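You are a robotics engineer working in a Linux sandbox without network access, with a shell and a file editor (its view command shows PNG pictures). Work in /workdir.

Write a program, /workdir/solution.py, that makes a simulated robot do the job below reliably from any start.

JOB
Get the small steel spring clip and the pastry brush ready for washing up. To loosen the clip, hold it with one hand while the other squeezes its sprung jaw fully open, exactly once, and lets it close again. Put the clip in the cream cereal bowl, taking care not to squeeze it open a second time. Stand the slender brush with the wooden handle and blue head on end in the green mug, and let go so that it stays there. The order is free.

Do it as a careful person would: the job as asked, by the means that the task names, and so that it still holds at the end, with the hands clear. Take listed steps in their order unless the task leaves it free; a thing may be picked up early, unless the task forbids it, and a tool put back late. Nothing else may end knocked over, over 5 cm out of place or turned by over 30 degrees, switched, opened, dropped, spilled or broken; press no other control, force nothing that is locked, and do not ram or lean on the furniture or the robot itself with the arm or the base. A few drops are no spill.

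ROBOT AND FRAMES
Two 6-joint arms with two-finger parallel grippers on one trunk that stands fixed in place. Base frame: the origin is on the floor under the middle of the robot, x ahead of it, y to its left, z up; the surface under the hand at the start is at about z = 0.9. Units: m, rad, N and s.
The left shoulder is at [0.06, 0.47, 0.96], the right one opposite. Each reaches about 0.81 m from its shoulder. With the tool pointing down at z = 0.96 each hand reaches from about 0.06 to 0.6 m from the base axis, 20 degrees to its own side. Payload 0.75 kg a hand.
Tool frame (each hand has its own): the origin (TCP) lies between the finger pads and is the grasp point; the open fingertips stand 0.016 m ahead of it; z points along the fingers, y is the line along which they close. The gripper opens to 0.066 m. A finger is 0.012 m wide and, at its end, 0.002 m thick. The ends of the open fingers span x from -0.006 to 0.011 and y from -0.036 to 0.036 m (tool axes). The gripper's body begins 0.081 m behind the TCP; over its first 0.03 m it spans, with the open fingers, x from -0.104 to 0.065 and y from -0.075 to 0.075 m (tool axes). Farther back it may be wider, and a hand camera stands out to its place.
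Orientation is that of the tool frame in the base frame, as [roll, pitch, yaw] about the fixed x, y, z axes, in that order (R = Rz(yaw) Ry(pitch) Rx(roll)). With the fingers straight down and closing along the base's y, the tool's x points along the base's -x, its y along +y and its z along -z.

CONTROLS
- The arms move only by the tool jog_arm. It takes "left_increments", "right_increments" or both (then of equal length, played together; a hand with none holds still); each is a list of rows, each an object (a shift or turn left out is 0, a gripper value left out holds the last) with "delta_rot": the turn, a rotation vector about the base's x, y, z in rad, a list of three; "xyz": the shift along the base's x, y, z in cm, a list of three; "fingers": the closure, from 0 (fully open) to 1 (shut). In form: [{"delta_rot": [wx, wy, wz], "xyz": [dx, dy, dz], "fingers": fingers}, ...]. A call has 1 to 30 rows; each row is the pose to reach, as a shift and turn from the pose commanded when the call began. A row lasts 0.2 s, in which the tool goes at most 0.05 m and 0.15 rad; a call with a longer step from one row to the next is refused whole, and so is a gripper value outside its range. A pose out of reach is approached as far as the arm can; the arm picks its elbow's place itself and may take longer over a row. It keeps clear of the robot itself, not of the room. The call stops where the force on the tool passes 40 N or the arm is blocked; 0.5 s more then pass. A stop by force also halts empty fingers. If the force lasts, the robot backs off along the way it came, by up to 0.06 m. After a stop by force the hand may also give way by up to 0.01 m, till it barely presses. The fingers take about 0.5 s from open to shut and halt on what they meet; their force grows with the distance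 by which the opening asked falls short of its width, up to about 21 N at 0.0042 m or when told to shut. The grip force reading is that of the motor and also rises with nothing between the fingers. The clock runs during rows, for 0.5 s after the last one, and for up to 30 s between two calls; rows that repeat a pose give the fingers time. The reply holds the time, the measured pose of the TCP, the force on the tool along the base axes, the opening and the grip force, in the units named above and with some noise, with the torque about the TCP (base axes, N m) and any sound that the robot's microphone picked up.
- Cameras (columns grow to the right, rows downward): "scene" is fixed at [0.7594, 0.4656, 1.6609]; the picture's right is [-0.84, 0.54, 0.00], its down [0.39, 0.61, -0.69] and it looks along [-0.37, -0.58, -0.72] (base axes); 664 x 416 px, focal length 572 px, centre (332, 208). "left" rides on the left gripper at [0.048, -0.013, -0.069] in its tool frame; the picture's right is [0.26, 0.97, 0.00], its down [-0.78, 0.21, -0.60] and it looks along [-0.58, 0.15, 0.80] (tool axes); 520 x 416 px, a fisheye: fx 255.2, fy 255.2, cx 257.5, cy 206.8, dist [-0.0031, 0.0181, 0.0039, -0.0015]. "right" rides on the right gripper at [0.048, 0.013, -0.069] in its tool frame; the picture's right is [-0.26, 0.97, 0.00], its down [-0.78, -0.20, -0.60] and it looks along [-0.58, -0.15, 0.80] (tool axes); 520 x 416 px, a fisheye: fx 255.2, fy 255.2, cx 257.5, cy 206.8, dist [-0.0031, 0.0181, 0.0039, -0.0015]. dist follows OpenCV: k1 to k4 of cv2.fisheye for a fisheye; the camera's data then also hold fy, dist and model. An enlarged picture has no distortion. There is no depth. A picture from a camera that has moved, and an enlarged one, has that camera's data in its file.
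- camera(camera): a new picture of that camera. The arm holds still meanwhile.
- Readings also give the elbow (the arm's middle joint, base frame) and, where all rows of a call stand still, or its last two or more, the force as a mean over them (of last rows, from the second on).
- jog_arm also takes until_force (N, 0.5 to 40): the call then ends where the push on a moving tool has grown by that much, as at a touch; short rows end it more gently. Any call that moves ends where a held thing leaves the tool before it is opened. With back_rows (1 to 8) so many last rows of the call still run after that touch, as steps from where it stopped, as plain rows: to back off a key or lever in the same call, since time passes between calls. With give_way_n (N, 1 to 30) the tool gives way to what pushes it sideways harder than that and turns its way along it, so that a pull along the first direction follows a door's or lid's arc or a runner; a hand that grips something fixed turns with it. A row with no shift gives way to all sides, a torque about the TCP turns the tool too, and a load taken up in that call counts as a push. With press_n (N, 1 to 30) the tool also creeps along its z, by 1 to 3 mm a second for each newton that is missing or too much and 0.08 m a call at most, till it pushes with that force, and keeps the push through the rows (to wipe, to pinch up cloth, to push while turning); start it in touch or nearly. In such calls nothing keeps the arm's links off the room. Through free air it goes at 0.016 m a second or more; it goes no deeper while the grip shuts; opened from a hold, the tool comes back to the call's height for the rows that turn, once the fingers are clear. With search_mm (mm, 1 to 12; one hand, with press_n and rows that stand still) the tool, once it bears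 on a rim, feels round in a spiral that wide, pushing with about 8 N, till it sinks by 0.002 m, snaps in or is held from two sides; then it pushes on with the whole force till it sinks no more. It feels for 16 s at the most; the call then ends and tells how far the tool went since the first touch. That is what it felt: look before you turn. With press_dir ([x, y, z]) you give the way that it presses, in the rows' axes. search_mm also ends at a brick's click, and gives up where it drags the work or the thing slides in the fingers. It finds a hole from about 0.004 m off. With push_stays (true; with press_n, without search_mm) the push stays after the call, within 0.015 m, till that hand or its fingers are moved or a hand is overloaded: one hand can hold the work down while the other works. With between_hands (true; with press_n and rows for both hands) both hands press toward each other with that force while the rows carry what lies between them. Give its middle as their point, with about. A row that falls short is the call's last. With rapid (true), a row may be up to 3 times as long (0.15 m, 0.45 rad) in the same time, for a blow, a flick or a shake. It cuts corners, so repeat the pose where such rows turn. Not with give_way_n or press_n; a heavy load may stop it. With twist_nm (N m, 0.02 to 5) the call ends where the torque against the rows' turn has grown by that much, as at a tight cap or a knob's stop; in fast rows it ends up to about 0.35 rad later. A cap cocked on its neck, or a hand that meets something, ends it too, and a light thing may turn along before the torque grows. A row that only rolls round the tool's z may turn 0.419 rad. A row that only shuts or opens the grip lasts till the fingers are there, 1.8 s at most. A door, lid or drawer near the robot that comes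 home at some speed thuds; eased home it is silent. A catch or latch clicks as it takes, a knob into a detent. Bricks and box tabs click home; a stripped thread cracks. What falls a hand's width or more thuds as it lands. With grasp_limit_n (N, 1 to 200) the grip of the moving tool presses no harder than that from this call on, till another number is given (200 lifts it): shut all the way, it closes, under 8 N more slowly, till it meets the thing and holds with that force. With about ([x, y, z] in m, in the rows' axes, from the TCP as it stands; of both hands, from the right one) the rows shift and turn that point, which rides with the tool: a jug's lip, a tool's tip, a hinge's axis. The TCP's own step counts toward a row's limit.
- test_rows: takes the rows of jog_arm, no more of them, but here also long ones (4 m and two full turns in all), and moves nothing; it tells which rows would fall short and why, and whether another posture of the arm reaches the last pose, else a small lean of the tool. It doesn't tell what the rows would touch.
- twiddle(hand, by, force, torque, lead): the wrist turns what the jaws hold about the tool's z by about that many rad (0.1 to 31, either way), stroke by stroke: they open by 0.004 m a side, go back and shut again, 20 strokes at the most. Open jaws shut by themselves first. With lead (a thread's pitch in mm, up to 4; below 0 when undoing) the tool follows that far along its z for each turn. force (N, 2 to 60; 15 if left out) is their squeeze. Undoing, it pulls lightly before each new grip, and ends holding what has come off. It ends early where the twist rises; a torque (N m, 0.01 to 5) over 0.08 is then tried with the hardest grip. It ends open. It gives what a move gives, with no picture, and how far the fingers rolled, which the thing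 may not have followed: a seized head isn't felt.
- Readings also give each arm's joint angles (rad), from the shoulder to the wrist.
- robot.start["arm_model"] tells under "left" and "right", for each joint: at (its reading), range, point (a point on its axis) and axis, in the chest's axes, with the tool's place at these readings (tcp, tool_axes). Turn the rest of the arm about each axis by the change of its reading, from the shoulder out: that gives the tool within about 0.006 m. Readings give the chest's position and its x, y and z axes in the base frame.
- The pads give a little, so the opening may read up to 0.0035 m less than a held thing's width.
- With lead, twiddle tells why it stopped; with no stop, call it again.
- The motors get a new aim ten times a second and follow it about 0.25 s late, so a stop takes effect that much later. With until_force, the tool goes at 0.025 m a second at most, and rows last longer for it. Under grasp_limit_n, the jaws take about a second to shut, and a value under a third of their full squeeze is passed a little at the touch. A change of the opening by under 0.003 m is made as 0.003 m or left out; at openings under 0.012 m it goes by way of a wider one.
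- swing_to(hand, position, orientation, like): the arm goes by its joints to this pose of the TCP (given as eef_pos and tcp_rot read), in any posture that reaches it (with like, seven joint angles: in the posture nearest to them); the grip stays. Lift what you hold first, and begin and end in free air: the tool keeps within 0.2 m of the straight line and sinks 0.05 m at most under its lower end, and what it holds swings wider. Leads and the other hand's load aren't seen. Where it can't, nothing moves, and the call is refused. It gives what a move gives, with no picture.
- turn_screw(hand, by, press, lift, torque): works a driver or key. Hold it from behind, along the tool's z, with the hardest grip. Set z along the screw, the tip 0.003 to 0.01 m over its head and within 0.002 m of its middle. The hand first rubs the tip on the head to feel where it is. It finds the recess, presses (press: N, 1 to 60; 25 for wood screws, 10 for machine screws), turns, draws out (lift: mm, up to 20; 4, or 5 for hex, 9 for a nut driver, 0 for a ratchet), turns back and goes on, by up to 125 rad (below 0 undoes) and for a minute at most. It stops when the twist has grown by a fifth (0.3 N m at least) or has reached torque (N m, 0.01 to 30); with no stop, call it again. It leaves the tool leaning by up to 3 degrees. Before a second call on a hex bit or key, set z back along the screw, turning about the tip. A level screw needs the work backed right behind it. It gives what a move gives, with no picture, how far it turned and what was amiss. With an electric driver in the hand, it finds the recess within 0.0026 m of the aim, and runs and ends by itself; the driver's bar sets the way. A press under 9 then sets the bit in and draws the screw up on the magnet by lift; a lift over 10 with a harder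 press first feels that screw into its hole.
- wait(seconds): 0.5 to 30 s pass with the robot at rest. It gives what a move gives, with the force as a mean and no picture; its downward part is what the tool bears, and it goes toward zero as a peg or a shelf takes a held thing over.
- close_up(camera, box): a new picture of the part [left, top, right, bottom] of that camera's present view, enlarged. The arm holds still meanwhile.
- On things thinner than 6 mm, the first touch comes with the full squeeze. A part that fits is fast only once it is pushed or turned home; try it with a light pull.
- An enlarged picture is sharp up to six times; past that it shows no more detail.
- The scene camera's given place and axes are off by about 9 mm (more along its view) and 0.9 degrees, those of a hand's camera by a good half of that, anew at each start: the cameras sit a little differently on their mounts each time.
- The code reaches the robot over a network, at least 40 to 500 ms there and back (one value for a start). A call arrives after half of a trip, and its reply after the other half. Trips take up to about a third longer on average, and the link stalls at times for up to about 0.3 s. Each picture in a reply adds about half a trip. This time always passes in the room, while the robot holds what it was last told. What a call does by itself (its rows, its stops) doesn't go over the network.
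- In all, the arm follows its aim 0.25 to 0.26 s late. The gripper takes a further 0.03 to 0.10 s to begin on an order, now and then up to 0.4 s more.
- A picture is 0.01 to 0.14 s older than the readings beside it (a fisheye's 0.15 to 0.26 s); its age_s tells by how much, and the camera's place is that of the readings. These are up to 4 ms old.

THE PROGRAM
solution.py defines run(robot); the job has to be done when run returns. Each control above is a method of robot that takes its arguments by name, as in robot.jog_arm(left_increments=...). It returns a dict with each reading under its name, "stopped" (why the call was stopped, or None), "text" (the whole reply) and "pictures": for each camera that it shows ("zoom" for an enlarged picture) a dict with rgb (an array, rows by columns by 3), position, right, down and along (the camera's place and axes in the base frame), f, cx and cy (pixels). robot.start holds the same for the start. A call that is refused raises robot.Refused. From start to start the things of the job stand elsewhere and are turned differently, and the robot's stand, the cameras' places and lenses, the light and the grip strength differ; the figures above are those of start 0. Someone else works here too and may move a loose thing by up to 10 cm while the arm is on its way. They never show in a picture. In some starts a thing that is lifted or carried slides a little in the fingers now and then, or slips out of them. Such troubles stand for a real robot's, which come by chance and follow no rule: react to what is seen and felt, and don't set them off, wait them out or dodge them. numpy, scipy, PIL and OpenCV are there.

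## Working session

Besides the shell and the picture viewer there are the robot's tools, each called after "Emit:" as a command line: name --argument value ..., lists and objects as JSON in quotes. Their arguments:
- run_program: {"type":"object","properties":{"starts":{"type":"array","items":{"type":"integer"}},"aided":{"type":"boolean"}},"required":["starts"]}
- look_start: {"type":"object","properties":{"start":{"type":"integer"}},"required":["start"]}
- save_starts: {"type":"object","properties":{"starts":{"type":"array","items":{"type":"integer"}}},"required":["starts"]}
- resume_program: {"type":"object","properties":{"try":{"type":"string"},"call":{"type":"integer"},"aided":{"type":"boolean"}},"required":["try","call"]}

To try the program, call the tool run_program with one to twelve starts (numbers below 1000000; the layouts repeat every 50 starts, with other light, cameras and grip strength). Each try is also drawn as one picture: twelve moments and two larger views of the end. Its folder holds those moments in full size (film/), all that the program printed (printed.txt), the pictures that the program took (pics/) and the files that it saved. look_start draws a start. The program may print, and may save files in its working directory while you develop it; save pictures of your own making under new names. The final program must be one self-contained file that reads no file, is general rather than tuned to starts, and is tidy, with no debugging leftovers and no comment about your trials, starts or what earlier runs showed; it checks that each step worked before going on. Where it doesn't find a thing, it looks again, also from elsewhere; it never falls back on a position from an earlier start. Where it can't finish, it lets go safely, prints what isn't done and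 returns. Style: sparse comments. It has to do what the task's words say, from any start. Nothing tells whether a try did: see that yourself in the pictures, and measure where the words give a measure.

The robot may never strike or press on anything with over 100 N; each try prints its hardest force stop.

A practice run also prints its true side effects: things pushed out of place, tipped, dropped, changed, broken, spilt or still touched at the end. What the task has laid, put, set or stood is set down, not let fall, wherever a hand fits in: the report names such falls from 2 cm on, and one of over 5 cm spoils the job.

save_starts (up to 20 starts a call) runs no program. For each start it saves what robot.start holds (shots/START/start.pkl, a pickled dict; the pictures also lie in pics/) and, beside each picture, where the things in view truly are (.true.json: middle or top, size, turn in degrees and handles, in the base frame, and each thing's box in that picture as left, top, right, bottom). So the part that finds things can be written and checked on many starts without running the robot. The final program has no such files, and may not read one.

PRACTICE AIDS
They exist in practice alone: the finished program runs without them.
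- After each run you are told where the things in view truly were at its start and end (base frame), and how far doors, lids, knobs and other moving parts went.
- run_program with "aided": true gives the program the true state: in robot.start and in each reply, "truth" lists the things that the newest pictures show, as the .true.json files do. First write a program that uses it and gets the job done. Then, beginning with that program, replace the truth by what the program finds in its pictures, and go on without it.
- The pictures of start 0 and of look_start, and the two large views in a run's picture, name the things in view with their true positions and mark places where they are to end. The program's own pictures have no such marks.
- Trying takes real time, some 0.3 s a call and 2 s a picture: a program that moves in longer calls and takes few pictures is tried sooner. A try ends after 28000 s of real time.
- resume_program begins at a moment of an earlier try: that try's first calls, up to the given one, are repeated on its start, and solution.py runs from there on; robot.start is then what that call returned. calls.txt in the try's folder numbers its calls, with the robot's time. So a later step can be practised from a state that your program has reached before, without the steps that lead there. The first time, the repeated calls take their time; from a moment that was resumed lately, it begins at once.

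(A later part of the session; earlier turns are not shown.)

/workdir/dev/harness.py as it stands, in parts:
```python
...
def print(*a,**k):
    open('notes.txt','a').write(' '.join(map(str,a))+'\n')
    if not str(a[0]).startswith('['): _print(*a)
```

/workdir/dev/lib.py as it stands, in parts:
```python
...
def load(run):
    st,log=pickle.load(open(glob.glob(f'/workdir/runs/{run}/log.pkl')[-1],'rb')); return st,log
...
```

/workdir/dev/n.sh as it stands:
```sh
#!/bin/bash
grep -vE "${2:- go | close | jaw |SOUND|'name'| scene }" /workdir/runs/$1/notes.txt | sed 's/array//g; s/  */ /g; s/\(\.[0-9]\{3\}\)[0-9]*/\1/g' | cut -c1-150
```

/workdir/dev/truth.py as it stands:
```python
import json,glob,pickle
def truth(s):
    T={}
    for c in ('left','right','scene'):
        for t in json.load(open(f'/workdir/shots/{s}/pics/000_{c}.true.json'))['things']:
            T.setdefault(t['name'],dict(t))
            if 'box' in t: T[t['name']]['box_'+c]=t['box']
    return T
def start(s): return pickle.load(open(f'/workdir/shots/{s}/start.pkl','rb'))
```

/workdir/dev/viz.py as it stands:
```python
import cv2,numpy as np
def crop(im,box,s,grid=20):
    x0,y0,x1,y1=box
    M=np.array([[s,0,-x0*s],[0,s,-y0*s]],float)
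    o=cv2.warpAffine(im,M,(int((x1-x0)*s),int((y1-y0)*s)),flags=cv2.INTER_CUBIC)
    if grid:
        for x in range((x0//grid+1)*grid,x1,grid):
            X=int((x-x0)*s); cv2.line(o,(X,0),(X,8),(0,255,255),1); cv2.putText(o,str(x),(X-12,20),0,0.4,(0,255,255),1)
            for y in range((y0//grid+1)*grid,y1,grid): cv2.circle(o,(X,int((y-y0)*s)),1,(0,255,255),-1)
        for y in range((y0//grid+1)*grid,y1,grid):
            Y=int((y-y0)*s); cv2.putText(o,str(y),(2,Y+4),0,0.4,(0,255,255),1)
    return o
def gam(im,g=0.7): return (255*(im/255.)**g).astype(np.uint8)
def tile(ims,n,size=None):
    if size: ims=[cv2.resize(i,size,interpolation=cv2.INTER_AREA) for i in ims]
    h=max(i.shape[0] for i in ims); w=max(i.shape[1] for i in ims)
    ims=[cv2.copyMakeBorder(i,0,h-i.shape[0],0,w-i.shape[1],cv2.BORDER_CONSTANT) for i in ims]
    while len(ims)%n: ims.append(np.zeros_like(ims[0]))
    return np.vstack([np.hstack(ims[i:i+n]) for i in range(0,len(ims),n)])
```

```bash
cd /workdir/dev; cat harness.py side.py; cat ../runs/017_start34/printed.txt; ./n.sh 017_start34 | head -120
```

```text
# ===== development harness
import pickle as _pk, time as _tm, traceback as _tb
_LOG=[]; _NOTES=[]; _T=[0.0]
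def note(*a):
    with np.printoptions(precision=3,suppress=True,linewidth=200): print('[%d %.0fs]'%(len(_LOG),_T[0]),*[round(float(x),4) if isinstance(x,(float,np.floating)) else x for x in a])
def shot(tag,view,lines=(),text=''):
    im=(255*(view.rgb[:,:,::-1]/255.)**0.7).astype(np.uint8).copy()
    e=cv2.morphologyEx((view.free>0.5).astype(np.uint8),cv2.MORPH_GRADIENT,np.ones((2,2)))>0; im[e]=(160,90,0)
    for L in lines: cv2.polylines(im,[np.clip(view.project(np.array(L))*16,-1e6,1e6).astype(np.int32)],False,(0,0,255),1,cv2.LINE_AA,4)
    cv2.putText(im,'%d %s %s'%(len(_LOG),tag,text),(4,20),0,0.65,(0,255,255),2); _NOTES.append(0)
    cv2.imwrite('dbg_%03d_%03d_%s.jpg'%(len(_NOTES),len(_LOG),tag),im)
def clipshot(tag,view,T,score,opened=0.0):
    shot(tag,view,[] if T is None else [apply(T,CLIP_BODY),apply(T,(CLIP_LEVER-COIL)@ry(opened).T+COIL)],'%.2f'%score)
def solidshot(tag,view,found):
    L=[]; txt=''
    for n,(T,sc) in found.items():
        txt+='%s %.2f '%(n[:2],sc)
        if T is not None: L+=[[p-1.5*a/view.scale(p),p+1.5*a/view.scale(p)] for p in apply(T,SOLIDS[n].outline(apply(inv(T),view.camera[:3,3]))[0]) for a in view.camera[:3,:2].T]
    shot(tag,view,L,txt)
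def brush_truth():
    b,m=TRUE('oil brush'),TRUE('used mug')
    if b and m:
        c=np.array(m['centre'])-0.018*rz(np.radians(m['yaw']))[:,0]; c[2]=0.9
        return 'TRUE tip',1e3*(b['centre']+0.103*unit(np.array(b['centre'])-b['handles'][0])-c),b['tilt'],b['foot_top_z']
def TRUE(name):
    for n,k,r in _LOG[::-1]+[(0,0,_START[0])]:
        for t in r.get('truth') or []:
            if t['name']==name: return t
_START=[None]
class _Proxy:
    def __init__(s,r): s._r=r; s.start=r.start; s.Refused=r.Refused; _START[0]=r.start
    def __getattr__(s,n):
        def f(**k):
            r=getattr(s._r,n)(**k); _T[0]=r.get('time',_T[0])
            _LOG.append((n,k,{a:({c:{x:(y if x!='rgb' else cv2.imencode('.png',y)[1]) for x,y in p.items()} for c,p in b.items()} if a=='pictures' else b) for a,b in r.items()}))
            if r.get('stopped'): note('STOPPED',r['stopped'])
            for a in r:
                if 'sound' in a or 'heard' in a: note('SOUND',a,r[a])
            return r
        return f
_run=run
def run(robot):
    t0=_tm.process_time()
    try: _run(_Proxy(robot))
    except Exception: _tb.print_exc(file=__import__('sys').stdout)
    _pk.dump((robot.start,_LOG),open('log.pkl','wb')); note('cpu',_tm.process_time()-t0)
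_print=print; _out=[]
def print(*a,**k):
    open('notes.txt','a').write(' '.join(map(str,a))+'\n')
    if not str(a[0]).startswith('['): _print(*a)

# practice only: set the clip down tilted, so that it comes to lie on its side
_pick=Job.pick
def _pick2(self,arm,name,grip):
    lying=self.things[name].copy()
    _pick(self,arm,name,grip)
    if name=='clip' and not hasattr(self,'tilted'):
        self.tilted=True; self.check_grip(arm)
        T0=plan_lay(self.room,arm,self.arms); C=T0@arm.grip
        first=1 if int(1e3*abs(lying[0,3]))%2 else -1
        for s in (first,-first):
            T=C@through(rx(0.65*s),HOOK,HOOK)@inv(arm.grip)
            parts=placed(T,np.r_[hand_spheres(0.022),placed(arm.grip,BODIES['clip'])])
            T=shifted(T,(arm.floor+0.002-np.min(parts[:,2]-parts[:,3]))*UP)
            if arm.kin.inverse(T) is not None and hover(arm,T) is not None: break
        self.travel(arm,hover(arm,T)); arm.way_out=arm.tool
        arm.go(shifted(T,0.015*UP),0.3,0.003); arm.go(T,0.3,0.002); arm.release(0.024); self.withdraw(arm); self.park(arm)
        self.scene.look(); note('TILTED',s,TRUE('wire hanging clip'),TRUE('clip jaw'))
Job.pick=_pick2
Setback: the clip lies otherwise than expected.
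Setback: the clip has left the left hand.
Setback: the clip is not where it was.
Setback: the clip is nowhere to be seen.
Setback: the clip is nowhere to be seen.
Setback: the clip is not where it was.
Setback: the clip lies otherwise than expected.
Setback: the clip lies otherwise than expected.
Setback: the clip is not where it was.
Setback: the clip is nowhere to be seen.
Setback: the brush lies otherwise than expected.
Setback: the brush is not where it was.
Not done: squeezing the clip, the clip in the bowl.
[1 0s] survey None {'bowl': ([0.615, 0.121, 0.9 ]), 'mug': ([ 0.535, -0.07 , 0.9 ]), 'brush': ([0.242, 0.105, 0.902])} None
[4 9s] survey (0.45, -0.15, 0.0) {'bowl': ([0.615, 0.121, 0.9 ]), 'mug': ([ 0.535, -0.07 , 0.9 ]), 'brush': ([0.242, 0.105, 0.902])} [-0.803 2.12 0. ]
[7 16s] survey (0.45, 0.15, 0.0) {'bowl': ([0.615, 0.121, 0.9 ]), 'mug': ([ 0.535, -0.07 , 0.9 ]), 'brush': ([0.242, 0.105, 0.902])} [ 1.081 -1.169 0.
[8 16s] survey None {'bowl': ([0.615, 0.121, 0.9 ]), 'mug': ([ 0.535, -0.07 , 0.9 ]), 'brush': ([0.242, 0.105, 0.902])} None
[10 16s] spot 0.588 0.0 0 [0.417 0.147 0.9 ]
[10 16s] take clip False left 0.687
[13 23s] update clip [ 5.259 -15.52 5.959] [-0.128 1.9 0.769]
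Setback: the clip lies otherwise than expected.
[13 23s] take clip False left 1.649
[16 28s] update clip [ 0.791 -0.63 0.666] [0.291 1.345 0.186]
[20 37s] update clip [ 1.758 -0.511 -0.209] [-0.428 1.631 0.405]
[23 43s] update clip [ 1.136 -0.768 0.288] [-0.627 1.421 -0.144]
[27 50s] closed 0.012
[29 54s] grip 0.582 0.012 [3.006 0.145 8.399] [ 0.515 -5.481 1.299]
[39 86s] survey None {'bowl': ([0.615, 0.121, 0.9 ]), 'mug': ([ 0.535, -0.07 , 0.9 ]), 'brush': ([0.242, 0.105, 0.902])} None
[41 86s] spot 0.535 0.0 0 [0.376 0.29 0.899]
[41 86s] take clip False left 0.011
[45 99s] update clip [ 10.044 -15.448 12.748] [-0.399 0.403 1.35 ]
[49 108s] update clip [ 0.837 -0.953 -0.25 ] [ 0.072 -0.496 -0.069]
[52 114s] update clip [ 0.653 -0.474 -0.494] [-0.375 0.117 0.216]
[55 120s] closed 0.011
Setback: the clip has left the left hand.
[57 123s] survey None {'bowl': ([0.615, 0.121, 0.9 ]), 'mug': ([ 0.535, -0.07 , 0.9 ])} None
[59 123s] spot 0.448 0.157 0 [0.276 0.23 0.902]
[59 123s] take clip False left 0.006
Setback: the clip is not where it was.
[64 135s] survey None {'bowl': ([0.615, 0.121, 0.9 ]), 'mug': ([ 0.535, -0.07 , 0.9 ]), 'brush': ([0.242, 0.105, 0.902])} None
[71 151s] survey (np.float64(0.275), np.float64(0.230), 0.0) {'bowl': ([0.615, 0.121, 0.9 ]), 'mug': ([ 0.535, -0.07 , 0.9 ]), 'brush': ([0.242, 0.105
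[75 151s] spot 0.333 1.0 0 [ 1.066 -0.722 0.899]
[78 163s] survey (0.45, 0.15, 0.0) {'bowl': ([0.615, 0.121, 0.9 ]), 'mug': ([ 0.535, -0.07 , 0.9 ]), 'brush': ([0.242, 0.105, 0.902])} [ 0.631 -1.477 
[86 179s] survey (0.45, -0.15, 0.0) {'bowl': ([0.615, 0.121, 0.9 ]), 'mug': ([ 0.535, -0.07 , 0.9 ]), 'brush': ([0.242, 0.105, 0.902])} [-1.039 2.604 
[94 195s] survey (0.36, 0.32, 0.5) {'mug': ([ 0.535, -0.07 , 0.9 ]), 'brush': ([0.242, 0.105, 0.902])} [ 0.644 -1.464 0.007]
[102 210s] survey (0.36, -0.32, -0.5) {'brush': ([0.242, 0.105, 0.902])} [-1.144 2.631 -0.003]
[104 210s] spot 0.344 1.0 0 [ 0.923 -0.113 0.904]
[110 227s] survey (0.58, 0.05, 0.6) {'bowl': ([0.615, 0.121, 0.9 ]), 'mug': ([ 0.535, -0.07 , 0.9 ])} [ 1.093 -1.215 0. ]
[118 248s] survey (0.58, -0.05, -0.6) {'bowl': ([0.615, 0.121, 0.9 ]), 'mug': ([ 0.534, -0.08 , 0.9 ])} [-1.426 3.487 -0.001]
[126 269s] survey (0.6, 0.3, -0.5) {'bowl': ([0.615, 0.121, 0.9 ]), 'brush': ([0.242, 0.105, 0.902])} [ 1.366 -1.253 -0.002]
[134 287s] survey (0.6, -0.3, 0.5) {'bowl': ([0.615, 0.121, 0.9 ]), 'mug': ([ 0.534, -0.08 , 0.9 ])} [-1.118 3.231 0.005]
[142 304s] survey (0.3, 0.01, 0.0) {'bowl': ([0.615, 0.121, 0.9 ]), 'mug': ([ 0.534, -0.08 , 0.9 ]), 'brush': ([0.242, 0.105, 0.902])} [ 1.316 -1.327 
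[144 304s] spot 0.362 0.631 0 [ 0.199 -0.381 0.901]
Setback: the clip is nowhere to be seen.
[148 304s] survey None {'bowl': ([0.615, 0.121, 0.9 ]), 'mug': ([ 0.535, -0.07 , 0.9 ]), 'brush': ([0.242, 0.105, 0.902])} None
[155 327s] survey (np.float64(0.275), np.float64(0.230), 0.0) {'bowl': ([0.615, 0.121, 0.9 ]), 'mug': ([ 0.535, -0.07 , 0.9 ]), 'brush': ([0.242, 0.10
[162 340s] survey (0.45, 0.15, 0.0) {'bowl': ([0.615, 0.121, 0.9 ]), 'mug': ([ 0.535, -0.07 , 0.9 ]), 'brush': ([0.242, 0.105, 0.902])} [ 1.019 -1.468
[170 358s] survey (0.45, -0.15, 0.0) {'bowl': ([0.615, 0.121, 0.9 ]), 'mug': ([ 0.535, -0.07 , 0.9 ]), 'brush': ([0.242, 0.105, 0.902])} [-1.204 3.406
[175 358s] spot 0.331 1.0 0 [ 0.871 -0.339 0.9 ]
[178 375s] survey (0.36, 0.32, 0.5) {'mug': ([ 0.535, -0.07 , 0.9 ]), 'brush': ([0.242, 0.105, 0.902])} [ 0.99 -1.48 0.005]
[186 391s] survey (0.36, -0.32, -0.5) {'bowl': ([0.615, 0.121, 0.9 ]), 'mug': ([ 0.535, -0.07 , 0.9 ])} [-1.269 3.35 0.002]
[187 391s] spot 0.338 1.0 0 [ 0.806 -0.3 0.893]
[194 409s] survey (0.58, 0.05, 0.6) {'bowl': ([0.615, 0.121, 0.9 ]), 'mug': ([ 0.535, -0.07 , 0.9 ])} [ 1.169 -1.289 0.001]
[202 429s] survey (0.58, -0.05, -0.6) {'bowl': ([0.615, 0.121, 0.9 ]), 'mug': ([ 0.533, -0.08 , 0.9 ])} [-1.418 3.79 0.002]
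[210 448s] survey (0.6, 0.3, -0.5) {'bowl': ([0.615, 0.121, 0.9 ]), 'mug': ([ 0.533, -0.08 , 0.9 ])} [ 1.334 -1.283 -0.001]
[218 464s] survey (0.6, -0.3, 0.5) {'mug': ([ 0.533, -0.08 , 0.9 ]), 'brush': ([0.242, 0.105, 0.902])} [-1.262 3.794 0.008]
[226 482s] survey (0.3, 0.01, 0.0) {'bowl': ([0.615, 0.121, 0.9 ]), 'mug': ([ 0.533, -0.08 , 0.9 ]), 'brush': ([0.242, 0.105, 0.902])} [ 1.282 -1.351 
Setback: the clip is nowhere to be seen.
[232 482s] survey None {'bowl': ([0.615, 0.121, 0.9 ]), 'mug': ([ 0.535, -0.07 , 0.9 ]), 'brush': ([0.242, 0.105, 0.902])} None
[239 507s] survey (np.float64(0.275), np.float64(0.230), 0.0) {'bowl': ([0.615, 0.121, 0.9 ]), 'mug': ([ 0.535, -0.07 , 0.9 ]), 'brush': ([0.242, 0.10
[243 507s] spot 0.369 0.684 0 [ 0.182 -0.255 0.889]
[246 520s] survey (0.45, 0.15, 0.0) {'bowl': ([0.615, 0.121, 0.9 ]), 'mug': ([ 0.535, -0.07 , 0.9 ]), 'brush': ([0.242, 0.105, 0.902])} [ 1.115 -1.491
[254 537s] survey (0.45, -0.15, 0.0) {'bowl': ([0.615, 0.121, 0.9 ]), 'mug': ([ 0.535, -0.07 , 0.9 ]), 'brush': ([0.242, 0.105, 0.902])} [-1.43 3.865 
[262 553s] survey (0.36, 0.32, 0.5) {'mug': ([ 0.535, -0.07 , 0.9 ]), 'brush': ([0.242, 0.105, 0.902])} [ 1.04 -1.479 0.005]
[270 567s] survey (0.36, -0.32, -0.5) {'brush': ([0.242, 0.105, 0.902])} [-1.541 3.892 -0.001]
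[278 586s] survey (0.58, 0.05, 0.6) {'bowl': ([0.615, 0.121, 0.9 ]), 'mug': ([ 0.535, -0.07 , 0.9 ]), 'brush': ([0.242, 0.105, 0.902])} [ 1.161 -1.504
[286 607s] survey (0.58, -0.05, -0.6) {'bowl': ([0.615, 0.121, 0.9 ]), 'mug': ([ 0.532, -0.081, 0.9 ])} [-1.617 4.198 0.001]
[294 624s] survey (0.6, 0.3, -0.5) {'bowl': ([0.615, 0.121, 0.9 ]), 'mug': ([ 0.532, -0.081, 0.9 ]), 'brush': ([0.242, 0.105, 0.902])} [ 1.186 -1.478 
[302 640s] survey (0.6, -0.3, 0.5) {'mug': ([ 0.532, -0.081, 0.9 ]), 'brush': ([0.242, 0.105, 0.902])} [-1.557 4.091 0.002]
[305 640s] spot 0.336 0.0 0 [0.417 0.425 0.898]
[307 640s] take clip False left 0.015
Setback: the clip is not where it was.
[312 660s] survey None {'bowl': ([0.615, 0.121, 0.9 ]), 'mug': ([ 0.535, -0.07 , 0.9 ]), 'brush': ([0.242, 0.105, 0.902])} None
[319 678s] survey (np.float64(0.416), np.float64(0.425), 0.0) {'bowl': ([0.615, 0.121, 0.9 ]), 'brush': ([0.242, 0.105, 0.902])} [ 1.124 -1.509 0.004]
[320 678s] spot 0.404 0.526 0 [0.221 0.16 0.901]
[324 678s] take clip False left 0.020
[328 699s] update clip [ 1.969 -50.699 -19.664] [146.968 -2.252 15.179]
Setback: the clip lies otherwise than expected.
[328 699s] take clip False left 0.011
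[331 710s] update clip [-6.024 10.796 53.644] [-139.023 0.937 -3.915]
Setback: the clip lies otherwise than expected.
[331 710s] take clip False left 0.021
Setback: the clip is not where it was.
[335 720s] survey None {'bowl': ([0.615, 0.121, 0.9 ]), 'mug': ([ 0.535, -0.07 , 0.9 ]), 'brush': ([0.242, 0.104, 0.902])} None
[342 737s] survey (np.float64(0.211), np.float64(0.119), 0.0) {'bowl': ([0.615, 0.121, 0.9 ]), 'brush': ([0.242, 0.104, 0.902])} [ 1.04 -1.615 0.006]
[349 751s] survey (0.45, 0.15, 0.0) {'bowl': ([0.615, 0.121, 0.9 ]), 'mug': ([ 0.535, -0.07 , 0.9 ]), 'brush': ([0.242, 0.104, 0.902])} [ 0.977 -1.593
[357 770s] survey (0.45, -0.15, 0.0) {'bowl': ([0.615, 0.121, 0.9 ]), 'mug': ([ 0.535, -0.07 , 0.9 ]), 'brush': ([0.242, 0.104, 0.902])} [-1.579 4.074
[358 770s] spot 0.339 0.315 0 [0.276 0.098 0.903]
[365 788s] survey (0.36, 0.32, 0.5) {'bowl': ([0.615, 0.121, 0.9 ]), 'brush': ([0.242, 0.104, 0.902])} [ 0.981 -1.601 0.007]
[373 804s] survey (0.36, -0.32, -0.5) {'brush': ([0.242, 0.104, 0.902])} [-1.597 4.079 0. ]
[382 825s] survey (0.58, 0.05, 0.6) {'bowl': ([0.615, 0.121, 0.9 ]), 'mug': ([ 0.535, -0.07 , 0.9 ]), 'brush': ([0.255, 0.094, 0.902])} [ 1.081 -1.247
[391 846s] survey (0.58, -0.05, -0.6) {'bowl': ([0.615, 0.121, 0.9 ]), 'mug': ([ 0.531, -0.081, 0.9 ])} [-1.675 4.342 0.001]
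[399 866s] survey (0.6, 0.3, -0.5) {'bowl': ([0.615, 0.121, 0.9 ]), 'brush': ([0.255, 0.094, 0.902])} [ 1.285 -1.204 -0. ]
[407 882s] survey (0.6, -0.3, 0.5) {'mug': ([ 0.531, -0.081, 0.9 ]), 'brush': ([0.255, 0.094, 0.902])} [-1.581 4.254 0.003]
[415 898s] survey (0.3, 0.01, 0.0) {'bowl': ([0.615, 0.121, 0.9 ]), 'mug': ([ 0.531, -0.081, 0.9 ]), 'brush': ([0.255, 0.094, 0.902])} [ 1.31 -1.254 0
Setback: the clip is nowhere to be seen.
[420 898s] take brush False right 0.094
[424 921s] update brush [-10.929 -3.351 11.471] [ 0.037 0.359 -3.515]
[428 928s] update brush [-5.109 52.127 1.458] [-0.29 -0.226 4.33 ]
Setback: the brush lies otherwise than expected.
[429 932s] take brush False right -0.035
[433 940s] update brush [-6.772 8.666 0.115] [-0.887 -0.403 -0.245]
[438 949s] update brush [ 2.229 -1.742 -3.418] [-0.503 0.237 0.197]
[441 953s] update brush [ 0.566 -0.062 -1.344] [-0.565 -0.015 0.07 ]
[446 960s] STOPPED stopped in row 1 (right hand): the force on the tool passed its limit at 40 N (the readings are from after the stop); the commanded
[446 960s] closed 0.018
[448 964s] bgrip 0.521 (([ 8.592, 2.464, 42.108]), ([ -3.135, -48.088, -7.872]))
[459 999s] take brush False right -0.049
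Setback: the brush is not where it was.
[464 1008s] survey None {'bowl': ([0.615, 0.121, 0.9 ]), 'mug': ([ 0.535, -0.07 , 0.9 ]), 'brush': ([0.221, 0.159, 0.9 ])} None
[464 1008s] take brush False right -0.053
[467 1020s] update brush [ 6.033 -12.828 14.144] [-0.9 -0.636 -2.076]
[473 1030s] update brush [ 3.339 -0.519 -2.456] [-0.832 -0.036 0.298]
[477 1036s] update brush [ 0.642 -0.501 -1.202] [-0.634 -0.194 0.146]
[482 1045s] closed 0.015
[484 1048s] bgrip 0.835 (([-1.596, 0.135, 1.35 ]), ([ 1.085, -4.328, -0.697]))
[488 1062s] update mug [ 10.255 -23.636 2.741] [-0.147 0.124 -0.018]
[490 1062s] watch [ 3.005 17.335 127.887] [ 2.082 0.358 -0.196] ('TRUE tip', ([ 3.716, 14.96 , 129.056]), 76, [1.028, 1.231])
[497 1072s] update mug [13.008 -4.555 -7.586] [-0.287 0.314 -0.249]
[499 1072s] watch [ 9.803 7.204 123.042] [ 0.774 3.631 -0.214] ('TRUE tip', ([ 9.26 , 3.476, 124.432]), 82, [1.023, 1.229])
[503 1075s] update mug [15.622 -2.122 -4.034] [-0.273 0.369 0.531]
[505 1075s] watch [ 1.993 1.6 118.522] [0.277 0.108 0.637] ('TRUE tip', ([ 0.694, 1.892, 119.109]), 79, [1.018, 1.223])
[511 1084s] low ('TRUE tip', ([-6.881, -5.051, 13.542]), 79, [0.912, 1.117])
```

```bash
cd /workdir/dev; cat lib.py; cat cl.py; ls ../runs/017_start34 | grep -v dbg_; python - <<'E'
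import pickle,numpy as np
s,L=pickle.load(open('/workdir/runs/017_start34/log.pkl','rb'))
for i,(n,k,r) in enumerate(L[:72]):
    t=[t for t in r.get('truth') or [] if t['name']=='wire hanging clip']
    if i>38: print(i+1,n,round(r.get('time',0),1),r.get('left_eef_pos'),r.get('left_gripper_width'),r.get('stopped'),[(x['centre'],x.get('tilt'),x.get('yaw')) for x in t], [ (a,r[a]) for a in r if 'sound' in a])
E
```

```text
import glob,pickle,sys,time
for _f in sorted(glob.glob('/workdir/dev/src/*.py')): exec(compile(open(_f).read(),_f,'exec'))
from viz import crop,gam,tile
from truth import truth,start
np.set_printoptions(precision=2,suppress=True,linewidth=170)
def load(run):
    st,log=pickle.load(open(glob.glob(f'/workdir/runs/{run}/log.pkl')[-1],'rb')); return st,log
def pic(r):
    p=dict(list(r['pictures'].values())[0]); p['rgb']=cv2.imdecode(p['rgb'],-1); return p
def joints(run,h):
    st,log=load(run); K=Kinematics(st['arm_model'][h],np.array(st['chest position'])); Q=lambda r:np.array(r[h+'_joint angles'])[[0,1,3,4,5,6]]
    cmd=K.forward(Q(st)); out=[]
    for i,(n,k,r) in enumerate(log):
        if h+'_increments' in k:
            x=k[h+'_increments'][-1]; cmd=pose(rot(x['delta_rot'])@cmd[:3,:3],cmd[:3,3]+np.array(x['xyz'])/100)
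            if r['stopped']: cmd=K.forward(Q(r))
            out.append((i+1,r['time'],len(k[h+'_increments']),K.inverse(cmd,-0.3),Q(r),r))
    return out
def views(run):
    vs,tr=pickle.load(open(f'/workdir/runs/{run}/views.pkl','rb')); out=[]
    for tag,d in vs:
        v=View.__new__(View); v.__dict__.update(d); v._slopes=None; v._tints=None; out.append((tag,v))
    return out,tr
def draw(v,lines,pts=(),col=(0,0,255),im=None):
    im=gam(v.rgb[:,:,::-1]).copy() if im is None else im
    for L in lines: cv2.polylines(im,[np.clip(v.project(np.array(L))*16,-1e6,1e6).astype(np.int32)],False,col,1,cv2.LINE_AA,4)
    if len(pts):
        for p in np.clip(v.project(np.array(pts)),-1e4,1e4): cv2.circle(im,(int(p[0]*16),int(p[1]*16)),14,col,-1,cv2.LINE_AA,4)
    return im
def clipdraw(v,T,txt='',opened=0):
    im=draw(v,[] if T is None else [apply(T,CLIP_BODY),apply(T,(CLIP_LEVER-COIL)@ry(opened).T+COIL),apply(T,COIL+COIL_TURNS[:30])]); cv2.putText(im,txt,(5,25),0,0.8,(0,255,255),2); return im
_MM={}
def logview(run,c,skew=(0,0,0)):
    st,log=load(run); n,k,r=log[c-1]; h=k['camera']; v=View(pic(r))
    if h!='scene':
        if (run,h) not in _MM: _MM[run,h]=fit_mount(View(st['pictures'][h]),h,0.0659)[0]
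        w=[x[2][h+'_gripper_width'] for x in [(0,0,st)]+log[:c] if h+'_gripper_width' in x[2]][-1]
        t=v.camera@inv(MOUNT[h]); v.tool=pose(rot(np.radians(skew))@t[:3,:3],t[:3,3]); v.camera=v.tool@_MM[run,h]; hide_fingers(v,v.tool,w)
    return v,{t['name']:t for t in r.get('truth') or []}
from lib import *
import re
for d in sorted(glob.glob('/workdir/runs/'+sys.argv[1])):
    st,log=load(d.split('/')[-1]); L=open(d+'/notes.txt').read().splitlines()
    for i,l in enumerate(L):
        if ' closed ' in l:
            c=int(l[1:].split()[0]); g=[x for x in L[:i] if ' go ' in x][-1]; u=[x for x in L[:i] if ' update ' in x][-3:]; h=g.split()[3]
            print(d.split('/')[-1][9:],u[-1].split()[3],h,'upd z',[float(re.findall(r'-?[\d.]+',x.split('[')[2])[2]) for x in u],'err',g.split(h)[1],'z',[log[k][2][h+'_eef_pos'][2] for k in (c-2,c-1)],'F',[log[k][2][h+'_force'] for k in (c-2,c-1)],l.split()[-1])
calls.txt
film
film.png
log.pkl
notes.txt
pics
printed.txt
solution.py
40 close_up 0 None None None [([0.394, 0.248, 0.907], 88, -119.0)] []
41 close_up 0 None None None [([0.394, 0.248, 0.907], 88, -119.0)] []
42 jog_arm 96.6 [0.3922, 0.2327, 1.0299] 0.0243 None [([0.394, 0.248, 0.907], 88, -119.0)] []
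43 jog_arm 99.0 [0.3923, 0.2326, 1.0298] 0.0659 None [([0.394, 0.248, 0.907], 88, -119.0)] []
44 camera 0 None None None [([0.394, 0.248, 0.907], 88, -119.0)] []
45 close_up 0 None None None [([0.394, 0.248, 0.907], 88, -119.0)] []
46 jog_arm 103.5 [0.4048, 0.2209, 1.0363] 0.0659 None [([0.394, 0.248, 0.907], 88, -119.0)] []
47 jog_arm 105.1 [0.4051, 0.2209, 1.0364] 0.03 None [([0.394, 0.248, 0.907], 88, -119.0)] []
48 jog_arm 108.1 [0.4054, 0.2202, 0.9639] 0.03 None [([0.394, 0.248, 0.907], 88, -119.0)] []
49 close_up 0 None None None [([0.394, 0.248, 0.907], 88, -119.0)] []
50 jog_arm 111.8 [0.4075, 0.2209, 0.9322] 0.03 None [([0.394, 0.248, 0.907], 88, -119.0)] []
51 jog_arm 113.6 [0.4061, 0.2187, 0.9345] 0.03 None [([0.394, 0.248, 0.907], 88, -119.0)] []
52 close_up 0 None None None [([0.394, 0.248, 0.907], 88, -119.0)] []
53 jog_arm 117.3 [0.4087, 0.218, 0.9208] 0.03 None [([0.394, 0.248, 0.907], 88, -119.0)] []
54 jog_arm 118.3 [0.4091, 0.2179, 0.9205] 0.03 None [([0.394, 0.248, 0.907], 88, -119.0)] []
55 jog_arm 119.9 [0.4091, 0.218, 0.9211] 0.0116 None [([0.391, 0.247, 0.907], 87, -142.0)] []
56 jog_arm 123.3 [0.41, 0.2183, 1.0365] 0.0009 None [([0.395, 0.25, 1.025], 69, -165.0)] []
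57 camera 0 None None None [([0.395, 0.25, 1.025], 69, -165.0)] []
58 close_up 0 None None None [([0.395, 0.25, 1.025], 69, -165.0)] []
59 close_up 0 None None None [([0.395, 0.25, 1.026], 69, -165.0)] []
60 jog_arm 131.6 [0.2923, 0.1681, 1.0381] 0.0009 None [([0.281, 0.2, 1.026], 69, -172.0)] []
61 jog_arm 134.6 [0.2919, 0.1677, 1.0382] 0.0659 None [([0.264, 0.199, 0.03], 57, 105.0)] []
62 camera 0 None None None [([0.252, 0.208, 0.019], 81, 91.0)] []
63 close_up 0 None None None [([0.234, 0.225, 0.007], 88, 119.0)] []
64 camera 0 None None None [([0.235, 0.225, 0.007], 88, 114.0)] []
65 close_up 0 None None None [([0.235, 0.225, 0.007], 88, 111.0)] []
66 close_up 0 None None None [([0.235, 0.225, 0.007], 88, 111.0)] []
67 close_up 0 None None None [([0.235, 0.225, 0.007], 88, 111.0)] []
68 close_up 0 None None None [([0.235, 0.225, 0.007], 88, 111.0)] []
69 close_up 0 None None None [([0.235, 0.225, 0.007], 88, 111.0)] []
70 jog_arm 150.8 [0.1793, 0.3391, 1.1482] 0.0659 None [([0.235, 0.225, 0.007], 88, 111.0)] []
71 camera 0 None None None [([0.235, 0.225, 0.007], 88, 111.0)] []
72 close_up 0 None None None [([0.235, 0.225, 0.007], 88, 111.0)] []
```

```bash
cd /workdir/dev; ./n.sh 017_start45; cat ../runs/017_start45/printed.txt
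```

```text
[1 0s] survey None {'bowl': ([0.694, 0.093, 0.9 ]), 'mug': ([ 0.544, -0.126, 0.9 ]), 'brush': ([ 0.298, -0.186, 0.904])} None
[4 8s] survey (0.45, -0.15, 0.0) {'bowl': ([0.694, 0.093, 0.9 ]), 'mug': ([ 0.544, -0.126, 0.9 ]), 'brush': ([ 0.298, -0.186, 0.904])} [-0.97 0.803 0.
[7 15s] survey (0.45, 0.15, 0.0) {'bowl': ([0.694, 0.093, 0.9 ]), 'mug': ([ 0.544, -0.126, 0.9 ]), 'brush': ([ 0.298, -0.186, 0.904])} [0.747 0.03 0. 
[8 15s] survey None {'bowl': ([0.694, 0.093, 0.9 ]), 'mug': ([ 0.544, -0.126, 0.9 ]), 'brush': ([ 0.298, -0.186, 0.904])} None
[10 15s] spot 0.518 0.263 0 [0.543 0.171 0.9 ]
[10 15s] take clip False left 0.020
[13 26s] update clip [ -7.492 -25.102 5.178] [ 0.961 -1.308 -0.65 ]
[17 34s] update clip [-2.233 -1.009 -0.288] [ 0.56 -0.489 -0.097]
[20 39s] update clip [-1.498 -0.564 1.065] [ 0.61 0.862 -0.22 ]
[26 50s] closed 0.012
[29 56s] grip 0.576 0.012 [ 4.219 -0.023 3.681] [ 1.069 -23.113 1.19 ]
[40 91s] survey None {'bowl': ([0.694, 0.093, 0.9 ]), 'mug': ([ 0.544, -0.126, 0.9 ]), 'brush': ([ 0.298, -0.186, 0.904])} None
[41 91s] spot 0.504 0.210 0 [0.566 0.414 0.898]
[41 91s] take clip False left 1.123
[45 104s] update clip [ -6.151 -43.401 20.673] [4.621 0.849 1.088]
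[49 113s] update clip [-1.818 -3.445 -7.616] [-0.008 -2.145 0.801]
[51 116s] update clip [-1.127 -0.421 -0.376] [ 0.805 -2.795 -0.245]
[55 124s] closed 0.000
Setback: the fingers missed the clip.
[57 131s] take clip False left 0.269
Setback: the clip is not where it was.
[62 136s] survey None {'bowl': ([0.694, 0.093, 0.9 ]), 'mug': ([ 0.544, -0.126, 0.9 ]), 'brush': ([ 0.298, -0.186, 0.904])} None
[64 136s] spot 0.330 1.0 0 [0.367 0.5 0.902]
[69 151s] survey (np.float64(0.556), np.float64(0.368), 0.0) {'mug': ([ 0.544, -0.126, 0.9 ])} [ 0.613 0.14 -0.001]
[70 151s] spot 0.339 1.0 0 [ 0.885 -0.738 0.893]
[73 151s] spot 0.335 1.0 0 [ 0.882 -0.731 0.897]
[76 163s] survey (0.45, 0.15, 0.0) {'bowl': ([0.694, 0.093, 0.9 ]), 'mug': ([ 0.544, -0.126, 0.9 ]), 'brush': ([ 0.298, -0.186, 0.904])} [ 0.831 0.59 
[85 184s] survey (0.45, -0.15, 0.0) {'bowl': ([0.694, 0.093, 0.9 ]), 'mug': ([ 0.544, -0.126, 0.9 ]), 'brush': ([ 0.298, -0.186, 0.904])} [-1.238 0.71
[88 184s] spot 0.351 0.368 0 [ 0.286 -0.15 0.9 ]
[93 199s] survey (0.36, 0.32, 0.5) {'mug': ([ 0.544, -0.126, 0.9 ])} [ 0.805 0.629 -0.003]
[94 199s] spot 0.537 0.526 0 [0.366 0.457 0.901]
[94 199s] take clip False left 0.949
[97 206s] update clip [-2.154 0.473 12.777] [ 3.255 -1.567 0.777]
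[101 215s] update clip [ 0.029 -0.735 2.292] [7.155 0.718 0.477]
[103 218s] update clip [ 0.438 -0.099 -6.361] [-0.098 -2.762 0.067]
[108 228s] closed 0.012
[111 234s] grip 0.598 0.012 [-3.919 -0.426 4.371] [-86.501 -11.038 -24.9 ]
[114 245s] grip 0.552 0.012 [-3.179 -0.316 5.998] [-83.185 -9.356 -26.061]
[114 245s] room 1 0.004
[116 254s] meet 0.524 [ 5.596 -9.521 3.072] [0.017 2.763 1.185]
[121 263s] meet 0.569 [-0.994 -1.777 0.818] [-1.062 0.597 1.686]
[123 267s] meet 0.529 [-0.878 -0.13 0.119] [-0.357 0.014 0.145]
[134 285s] full 0.016
[143 306s] grip 0.540 0.011 [-2.378 -0.342 6.113] [-83.034 -7.464 -28.147]
[145 318s] update bowl [-10.557 -26.812 2.288] [-1.339 0.689 -1.791]
[146 318s] grip 0.559 0.011 [-1.86 -0.469 5.476] [-82.88 -7.205 -29.442]
[149 327s] update bowl [10.733 4.238 -3.414] [-3.643 1.167 -0.503]
[150 327s] grip 0.587 0.011 [-1.601 -0.468 5.918] [-83.249 -6.374 -29.404]
[151 333s] drop [-0.009 -0.008 0.049]
[154 337s] STOPPED stopped in row 4 (left hand): the force on the tool passed its limit at 40 N (the readings are from after the stop); the commanded 
Setback: the left arm was stopped: stopped in row 4 (left hand): the force on the tool passed its limit at 40 N (the readings are from after the stop)
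[157 344s] update bowl [-6.035 4.749 5.845] [-0.616 -0.47 0.474]
[158 344s] take brush False right -0.103
[163 364s] update brush [-12.752 -16.064 9.314] [ 2.142 0.996 -0.686]
[167 371s] update brush [ 1.567 1.575 -1.913] [ 0.501 0.404 -0.463]
[171 377s] update brush [ 0.343 1.07 -1.729] [-0.043 0.072 -0.032]
[174 382s] closed 0.015
[176 385s] bgrip 0.758 (([ 0.134, -0.129, 5.88 ]), ([-0.028, -2.291, -1.505]))
[180 398s] update mug [ -6.254 -18.307 -5.69 ] [ 0.643 0.494 -1.614]
[182 398s] watch [ 27.675 24.32 132.78 ] [ 0.014 6.644 -0.038] ('TRUE tip', ([ 26.302, 26.156, 134.437]), 86, [1.034, 1.24])
[187 404s] update mug [ 8.048 -4.257 -11.701] [ 0.772 0.641 -0.105]
[189 404s] watch [ 0.01 0.486 115.841] [-1.889 0.299 0.111] ('TRUE tip', ([ -3.315, 0.197, 118.542]), 79, [1.016, 1.221])
[194 411s] low ('TRUE tip', ([ 4.467, 0.691, 16.123]), 82, [0.915, 1.121])
[195 411s] update mug [-0.254 0.789 0.942] [ 0.772 0.64 -0.182]
[200 420s] stood 0.888 [ 8.417 1.673 27.34 ] [-0.235 -0.091 -0.968] ('TRUE tip', ([2.641, 2.485, 8.764]), 73, [0.907, 1.107])
[202 420s] stood 0.967 [ 1.757 5.373 14.595] [-0.472 0.229 -0.851] ('TRUE tip', ([2.641, 2.485, 8.764]), 73, [0.907, 1.107])
Done.
[203 426s] cpu 129.884
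Setback: the fingers missed the clip.
Setback: the clip is not where it was.
Setback: the left arm was stopped: stopped in row 4 (left hand): the force on the tool passed its limit at 40 N (the readings are from after the stop); the commanded pose is now the measured one.
Done.
```

```bash
cd /workdir/dev; python - <<'E'
import pickle,numpy as np
s,L=pickle.load(open('/workdir/runs/017_start45/log.pkl','rb'))
for i,(n,k,r) in enumerate(L[:160]):
    t=[t for t in r.get('truth') or [] if t['name']=='wire hanging clip' or 'cereal' in t['name']]
    if i>142: print(i+1,n,round(r.get('time',0),1),r.get('left_eef_pos'),r.get('left_tcp_rot'),r.get('left_force'),r.get('left_joint angles'),r.get('left_gripper_width'),bool(r.get('stopped')),[(x['centre'],x.get('tilt'),x.get('yaw')) for x in t])
print([t['name'] for t in s['truth']])
E
ls ../runs/017_start45/pics | tail -50
```

```text
144 jog_arm 317.9 [0.6374, 0.1515, 1.1164] [-2.611, 0.82, -2.899] [-12.6, 6.3, -3.6] [0.527, 0.525, 0.0, 0.897, -0.106, 0.784, 0.572] 0.0118 False [([0.634, 0.133, 1.08], 20, -15.0), ([0.683, 0.069, 0.934], 0, 2.0)]
145 camera 0 None None None None None False [([0.634, 0.133, 1.08], 20, -15.0), ([0.683, 0.069, 0.934], 0, 2.0)]
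146 close_up 0 None None None None None False [([0.634, 0.133, 1.08], 20, -15.0), ([0.683, 0.069, 0.934], 0, 2.0)]
147 jog_arm 323.5 [0.6236, 0.1158, 1.1208] [-2.588, 0.826, -2.906] [-23.0, 17.3, -12.0] [0.592, 0.552, 0.0, 0.845, -0.147, 0.799, 0.628] 0.0118 False [([0.62, 0.098, 1.084], 20, -17.0), ([0.683, 0.069, 0.934], 0, 2.0)]
148 jog_arm 326.7 [0.6544, 0.1043, 1.0529] [-2.583, 0.824, -2.894] [-24.3, 16.0, -6.3] [0.581, 0.686, 0.0, 0.838, -0.162, 0.672, 0.654] 0.0118 False [([0.651, 0.086, 1.016], 20, -16.0), ([0.683, 0.069, 0.934], 0, 2.0)]
149 camera 0 None None None None None False [([0.651, 0.086, 1.016], 20, -16.0), ([0.683, 0.069, 0.934], 0, 2.0)]
150 close_up 0 None None None None None False [([0.651, 0.086, 1.016], 20, -16.0), ([0.683, 0.069, 0.934], 0, 2.0)]
151 jog_arm 333.1 [0.6952, 0.0885, 0.9818] [-2.573, 0.824, -2.894] [-31.6, 19.9, -4.8] [0.56, 0.944, 0.0, 0.6, -0.126, 0.644, 0.616] 0.0118 False [([0.691, 0.07, 0.945], 20, -17.0), ([0.683, 0.069, 0.934], 0, 2.0)]
152 close_up 0 None None None None None False [([0.691, 0.07, 0.945], 20, -17.0), ([0.683, 0.069, 0.934], 0, 2.0)]
153 jog_arm 335.9 [0.695, 0.0889, 0.9838] [-2.573, 0.82, -2.891] [-0.7, 0.0, 0.4] [0.56, 0.944, 0.0, 0.592, -0.126, 0.654, 0.618] 0.0258 False [([0.692, 0.072, 0.923], 77, 40.0), ([0.683, 0.069, 0.934], 0, 2.0)]
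154 jog_arm 337.1 [0.6871, 0.0922, 0.986] [-2.604, 0.815, -2.915] [-28.7, 19.0, -4.8] [0.565, 0.895, 0.0, 0.668, -0.141, 0.646, 0.625] 0.0258 True [([0.692, 0.072, 0.923], 77, 40.0), ([0.683, 0.069, 0.934], 0, 2.0)]
155 jog_arm 341.6 [0.6319, 0.134, 1.0287] [-2.618, -0.504, -1.733] [32.6, -15.5, 5.9] [0.454, 0.724, 0.0, 0.728, 0.302, 1.038, 1.934] 0.0258 False [([0.695, 0.082, 0.923], 77, 59.0), ([0.688, 0.076, 0.934], 0, 17.0)]
156 jog_arm 343.6 [0.6309, 0.1345, 1.0287] [-2.622, -0.502, -1.731] [14.6, -7.0, -1.2] [0.454, 0.724, 0.0, 0.73, 0.302, 1.044, 1.934] 0.0659 False [([0.695, 0.082, 0.923], 77, 59.0), ([0.688, 0.076, 0.934], 0, 17.0)]
157 camera 0 None None None None None False [([0.695, 0.082, 0.923], 77, 59.0), ([0.688, 0.076, 0.934], 0, 17.0)]
158 close_up 0 None None None None None False [([0.695, 0.082, 0.923], 77, 59.0), ([0.688, 0.076, 0.934], 0, 17.0)]
159 jog_arm 356.3 [0.2736, 0.4431, 1.1716] [-3.074, 0.056, 3.087] [10.5, -1.7, 9.9] [0.065, -0.44, 0.0, 1.621, 0.07, 1.902, 0.033] 0.0659 False [([0.695, 0.082, 0.923], 77, 59.0), ([0.688, 0.076, 0.934], 0, 17.0)]
160 jog_arm 360.8 [0.2729, 0.4432, 1.1709] [-3.075, 0.054, 3.09] [7.8, -1.5, 6.5] [0.065, -0.442, 0.0, 1.625, 0.07, 1.904, 0.033] 0.0659 False [([0.695, 0.082, 0.923], 77, 59.0), ([0.688, 0.076, 0.934], 0, 17.0)]
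['wire hanging clip', 'clip jaw', 'used cereal bowl', 'oil brush', 'used mug', 'burnt milk pan']
183_zoom.json
183_zoom.png
189_left.json
189_left.png
190_zoom.json
190_zoom.png
195_right.json
195_right.png
196_right.json
196_right.png
200_right.json
200_right.png
204_right.json
204_right.png
210_right.json
210_right.png
213_left.json
213_left.png
214_left.json
214_left.png
215_zoom.json
215_zoom.png
216_zoom.json
216_zoom.png
217_zoom.json
217_zoom.png
218_zoom.json
218_zoom.png
222_left.json
222_left.png
223_zoom.json
223_zoom.png
224_zoom.json
224_zoom.png
225_zoom.json
225_zoom.png
226_zoom.json
226_zoom.png
229_zoom.json
229_zoom.png
230_left.json
230_left.png
234_zoom.json
234_zoom.png
235_zoom.json
235_zoom.png
236_zoom.json
236_zoom.png
237_zoom.json
237_zoom.png
```

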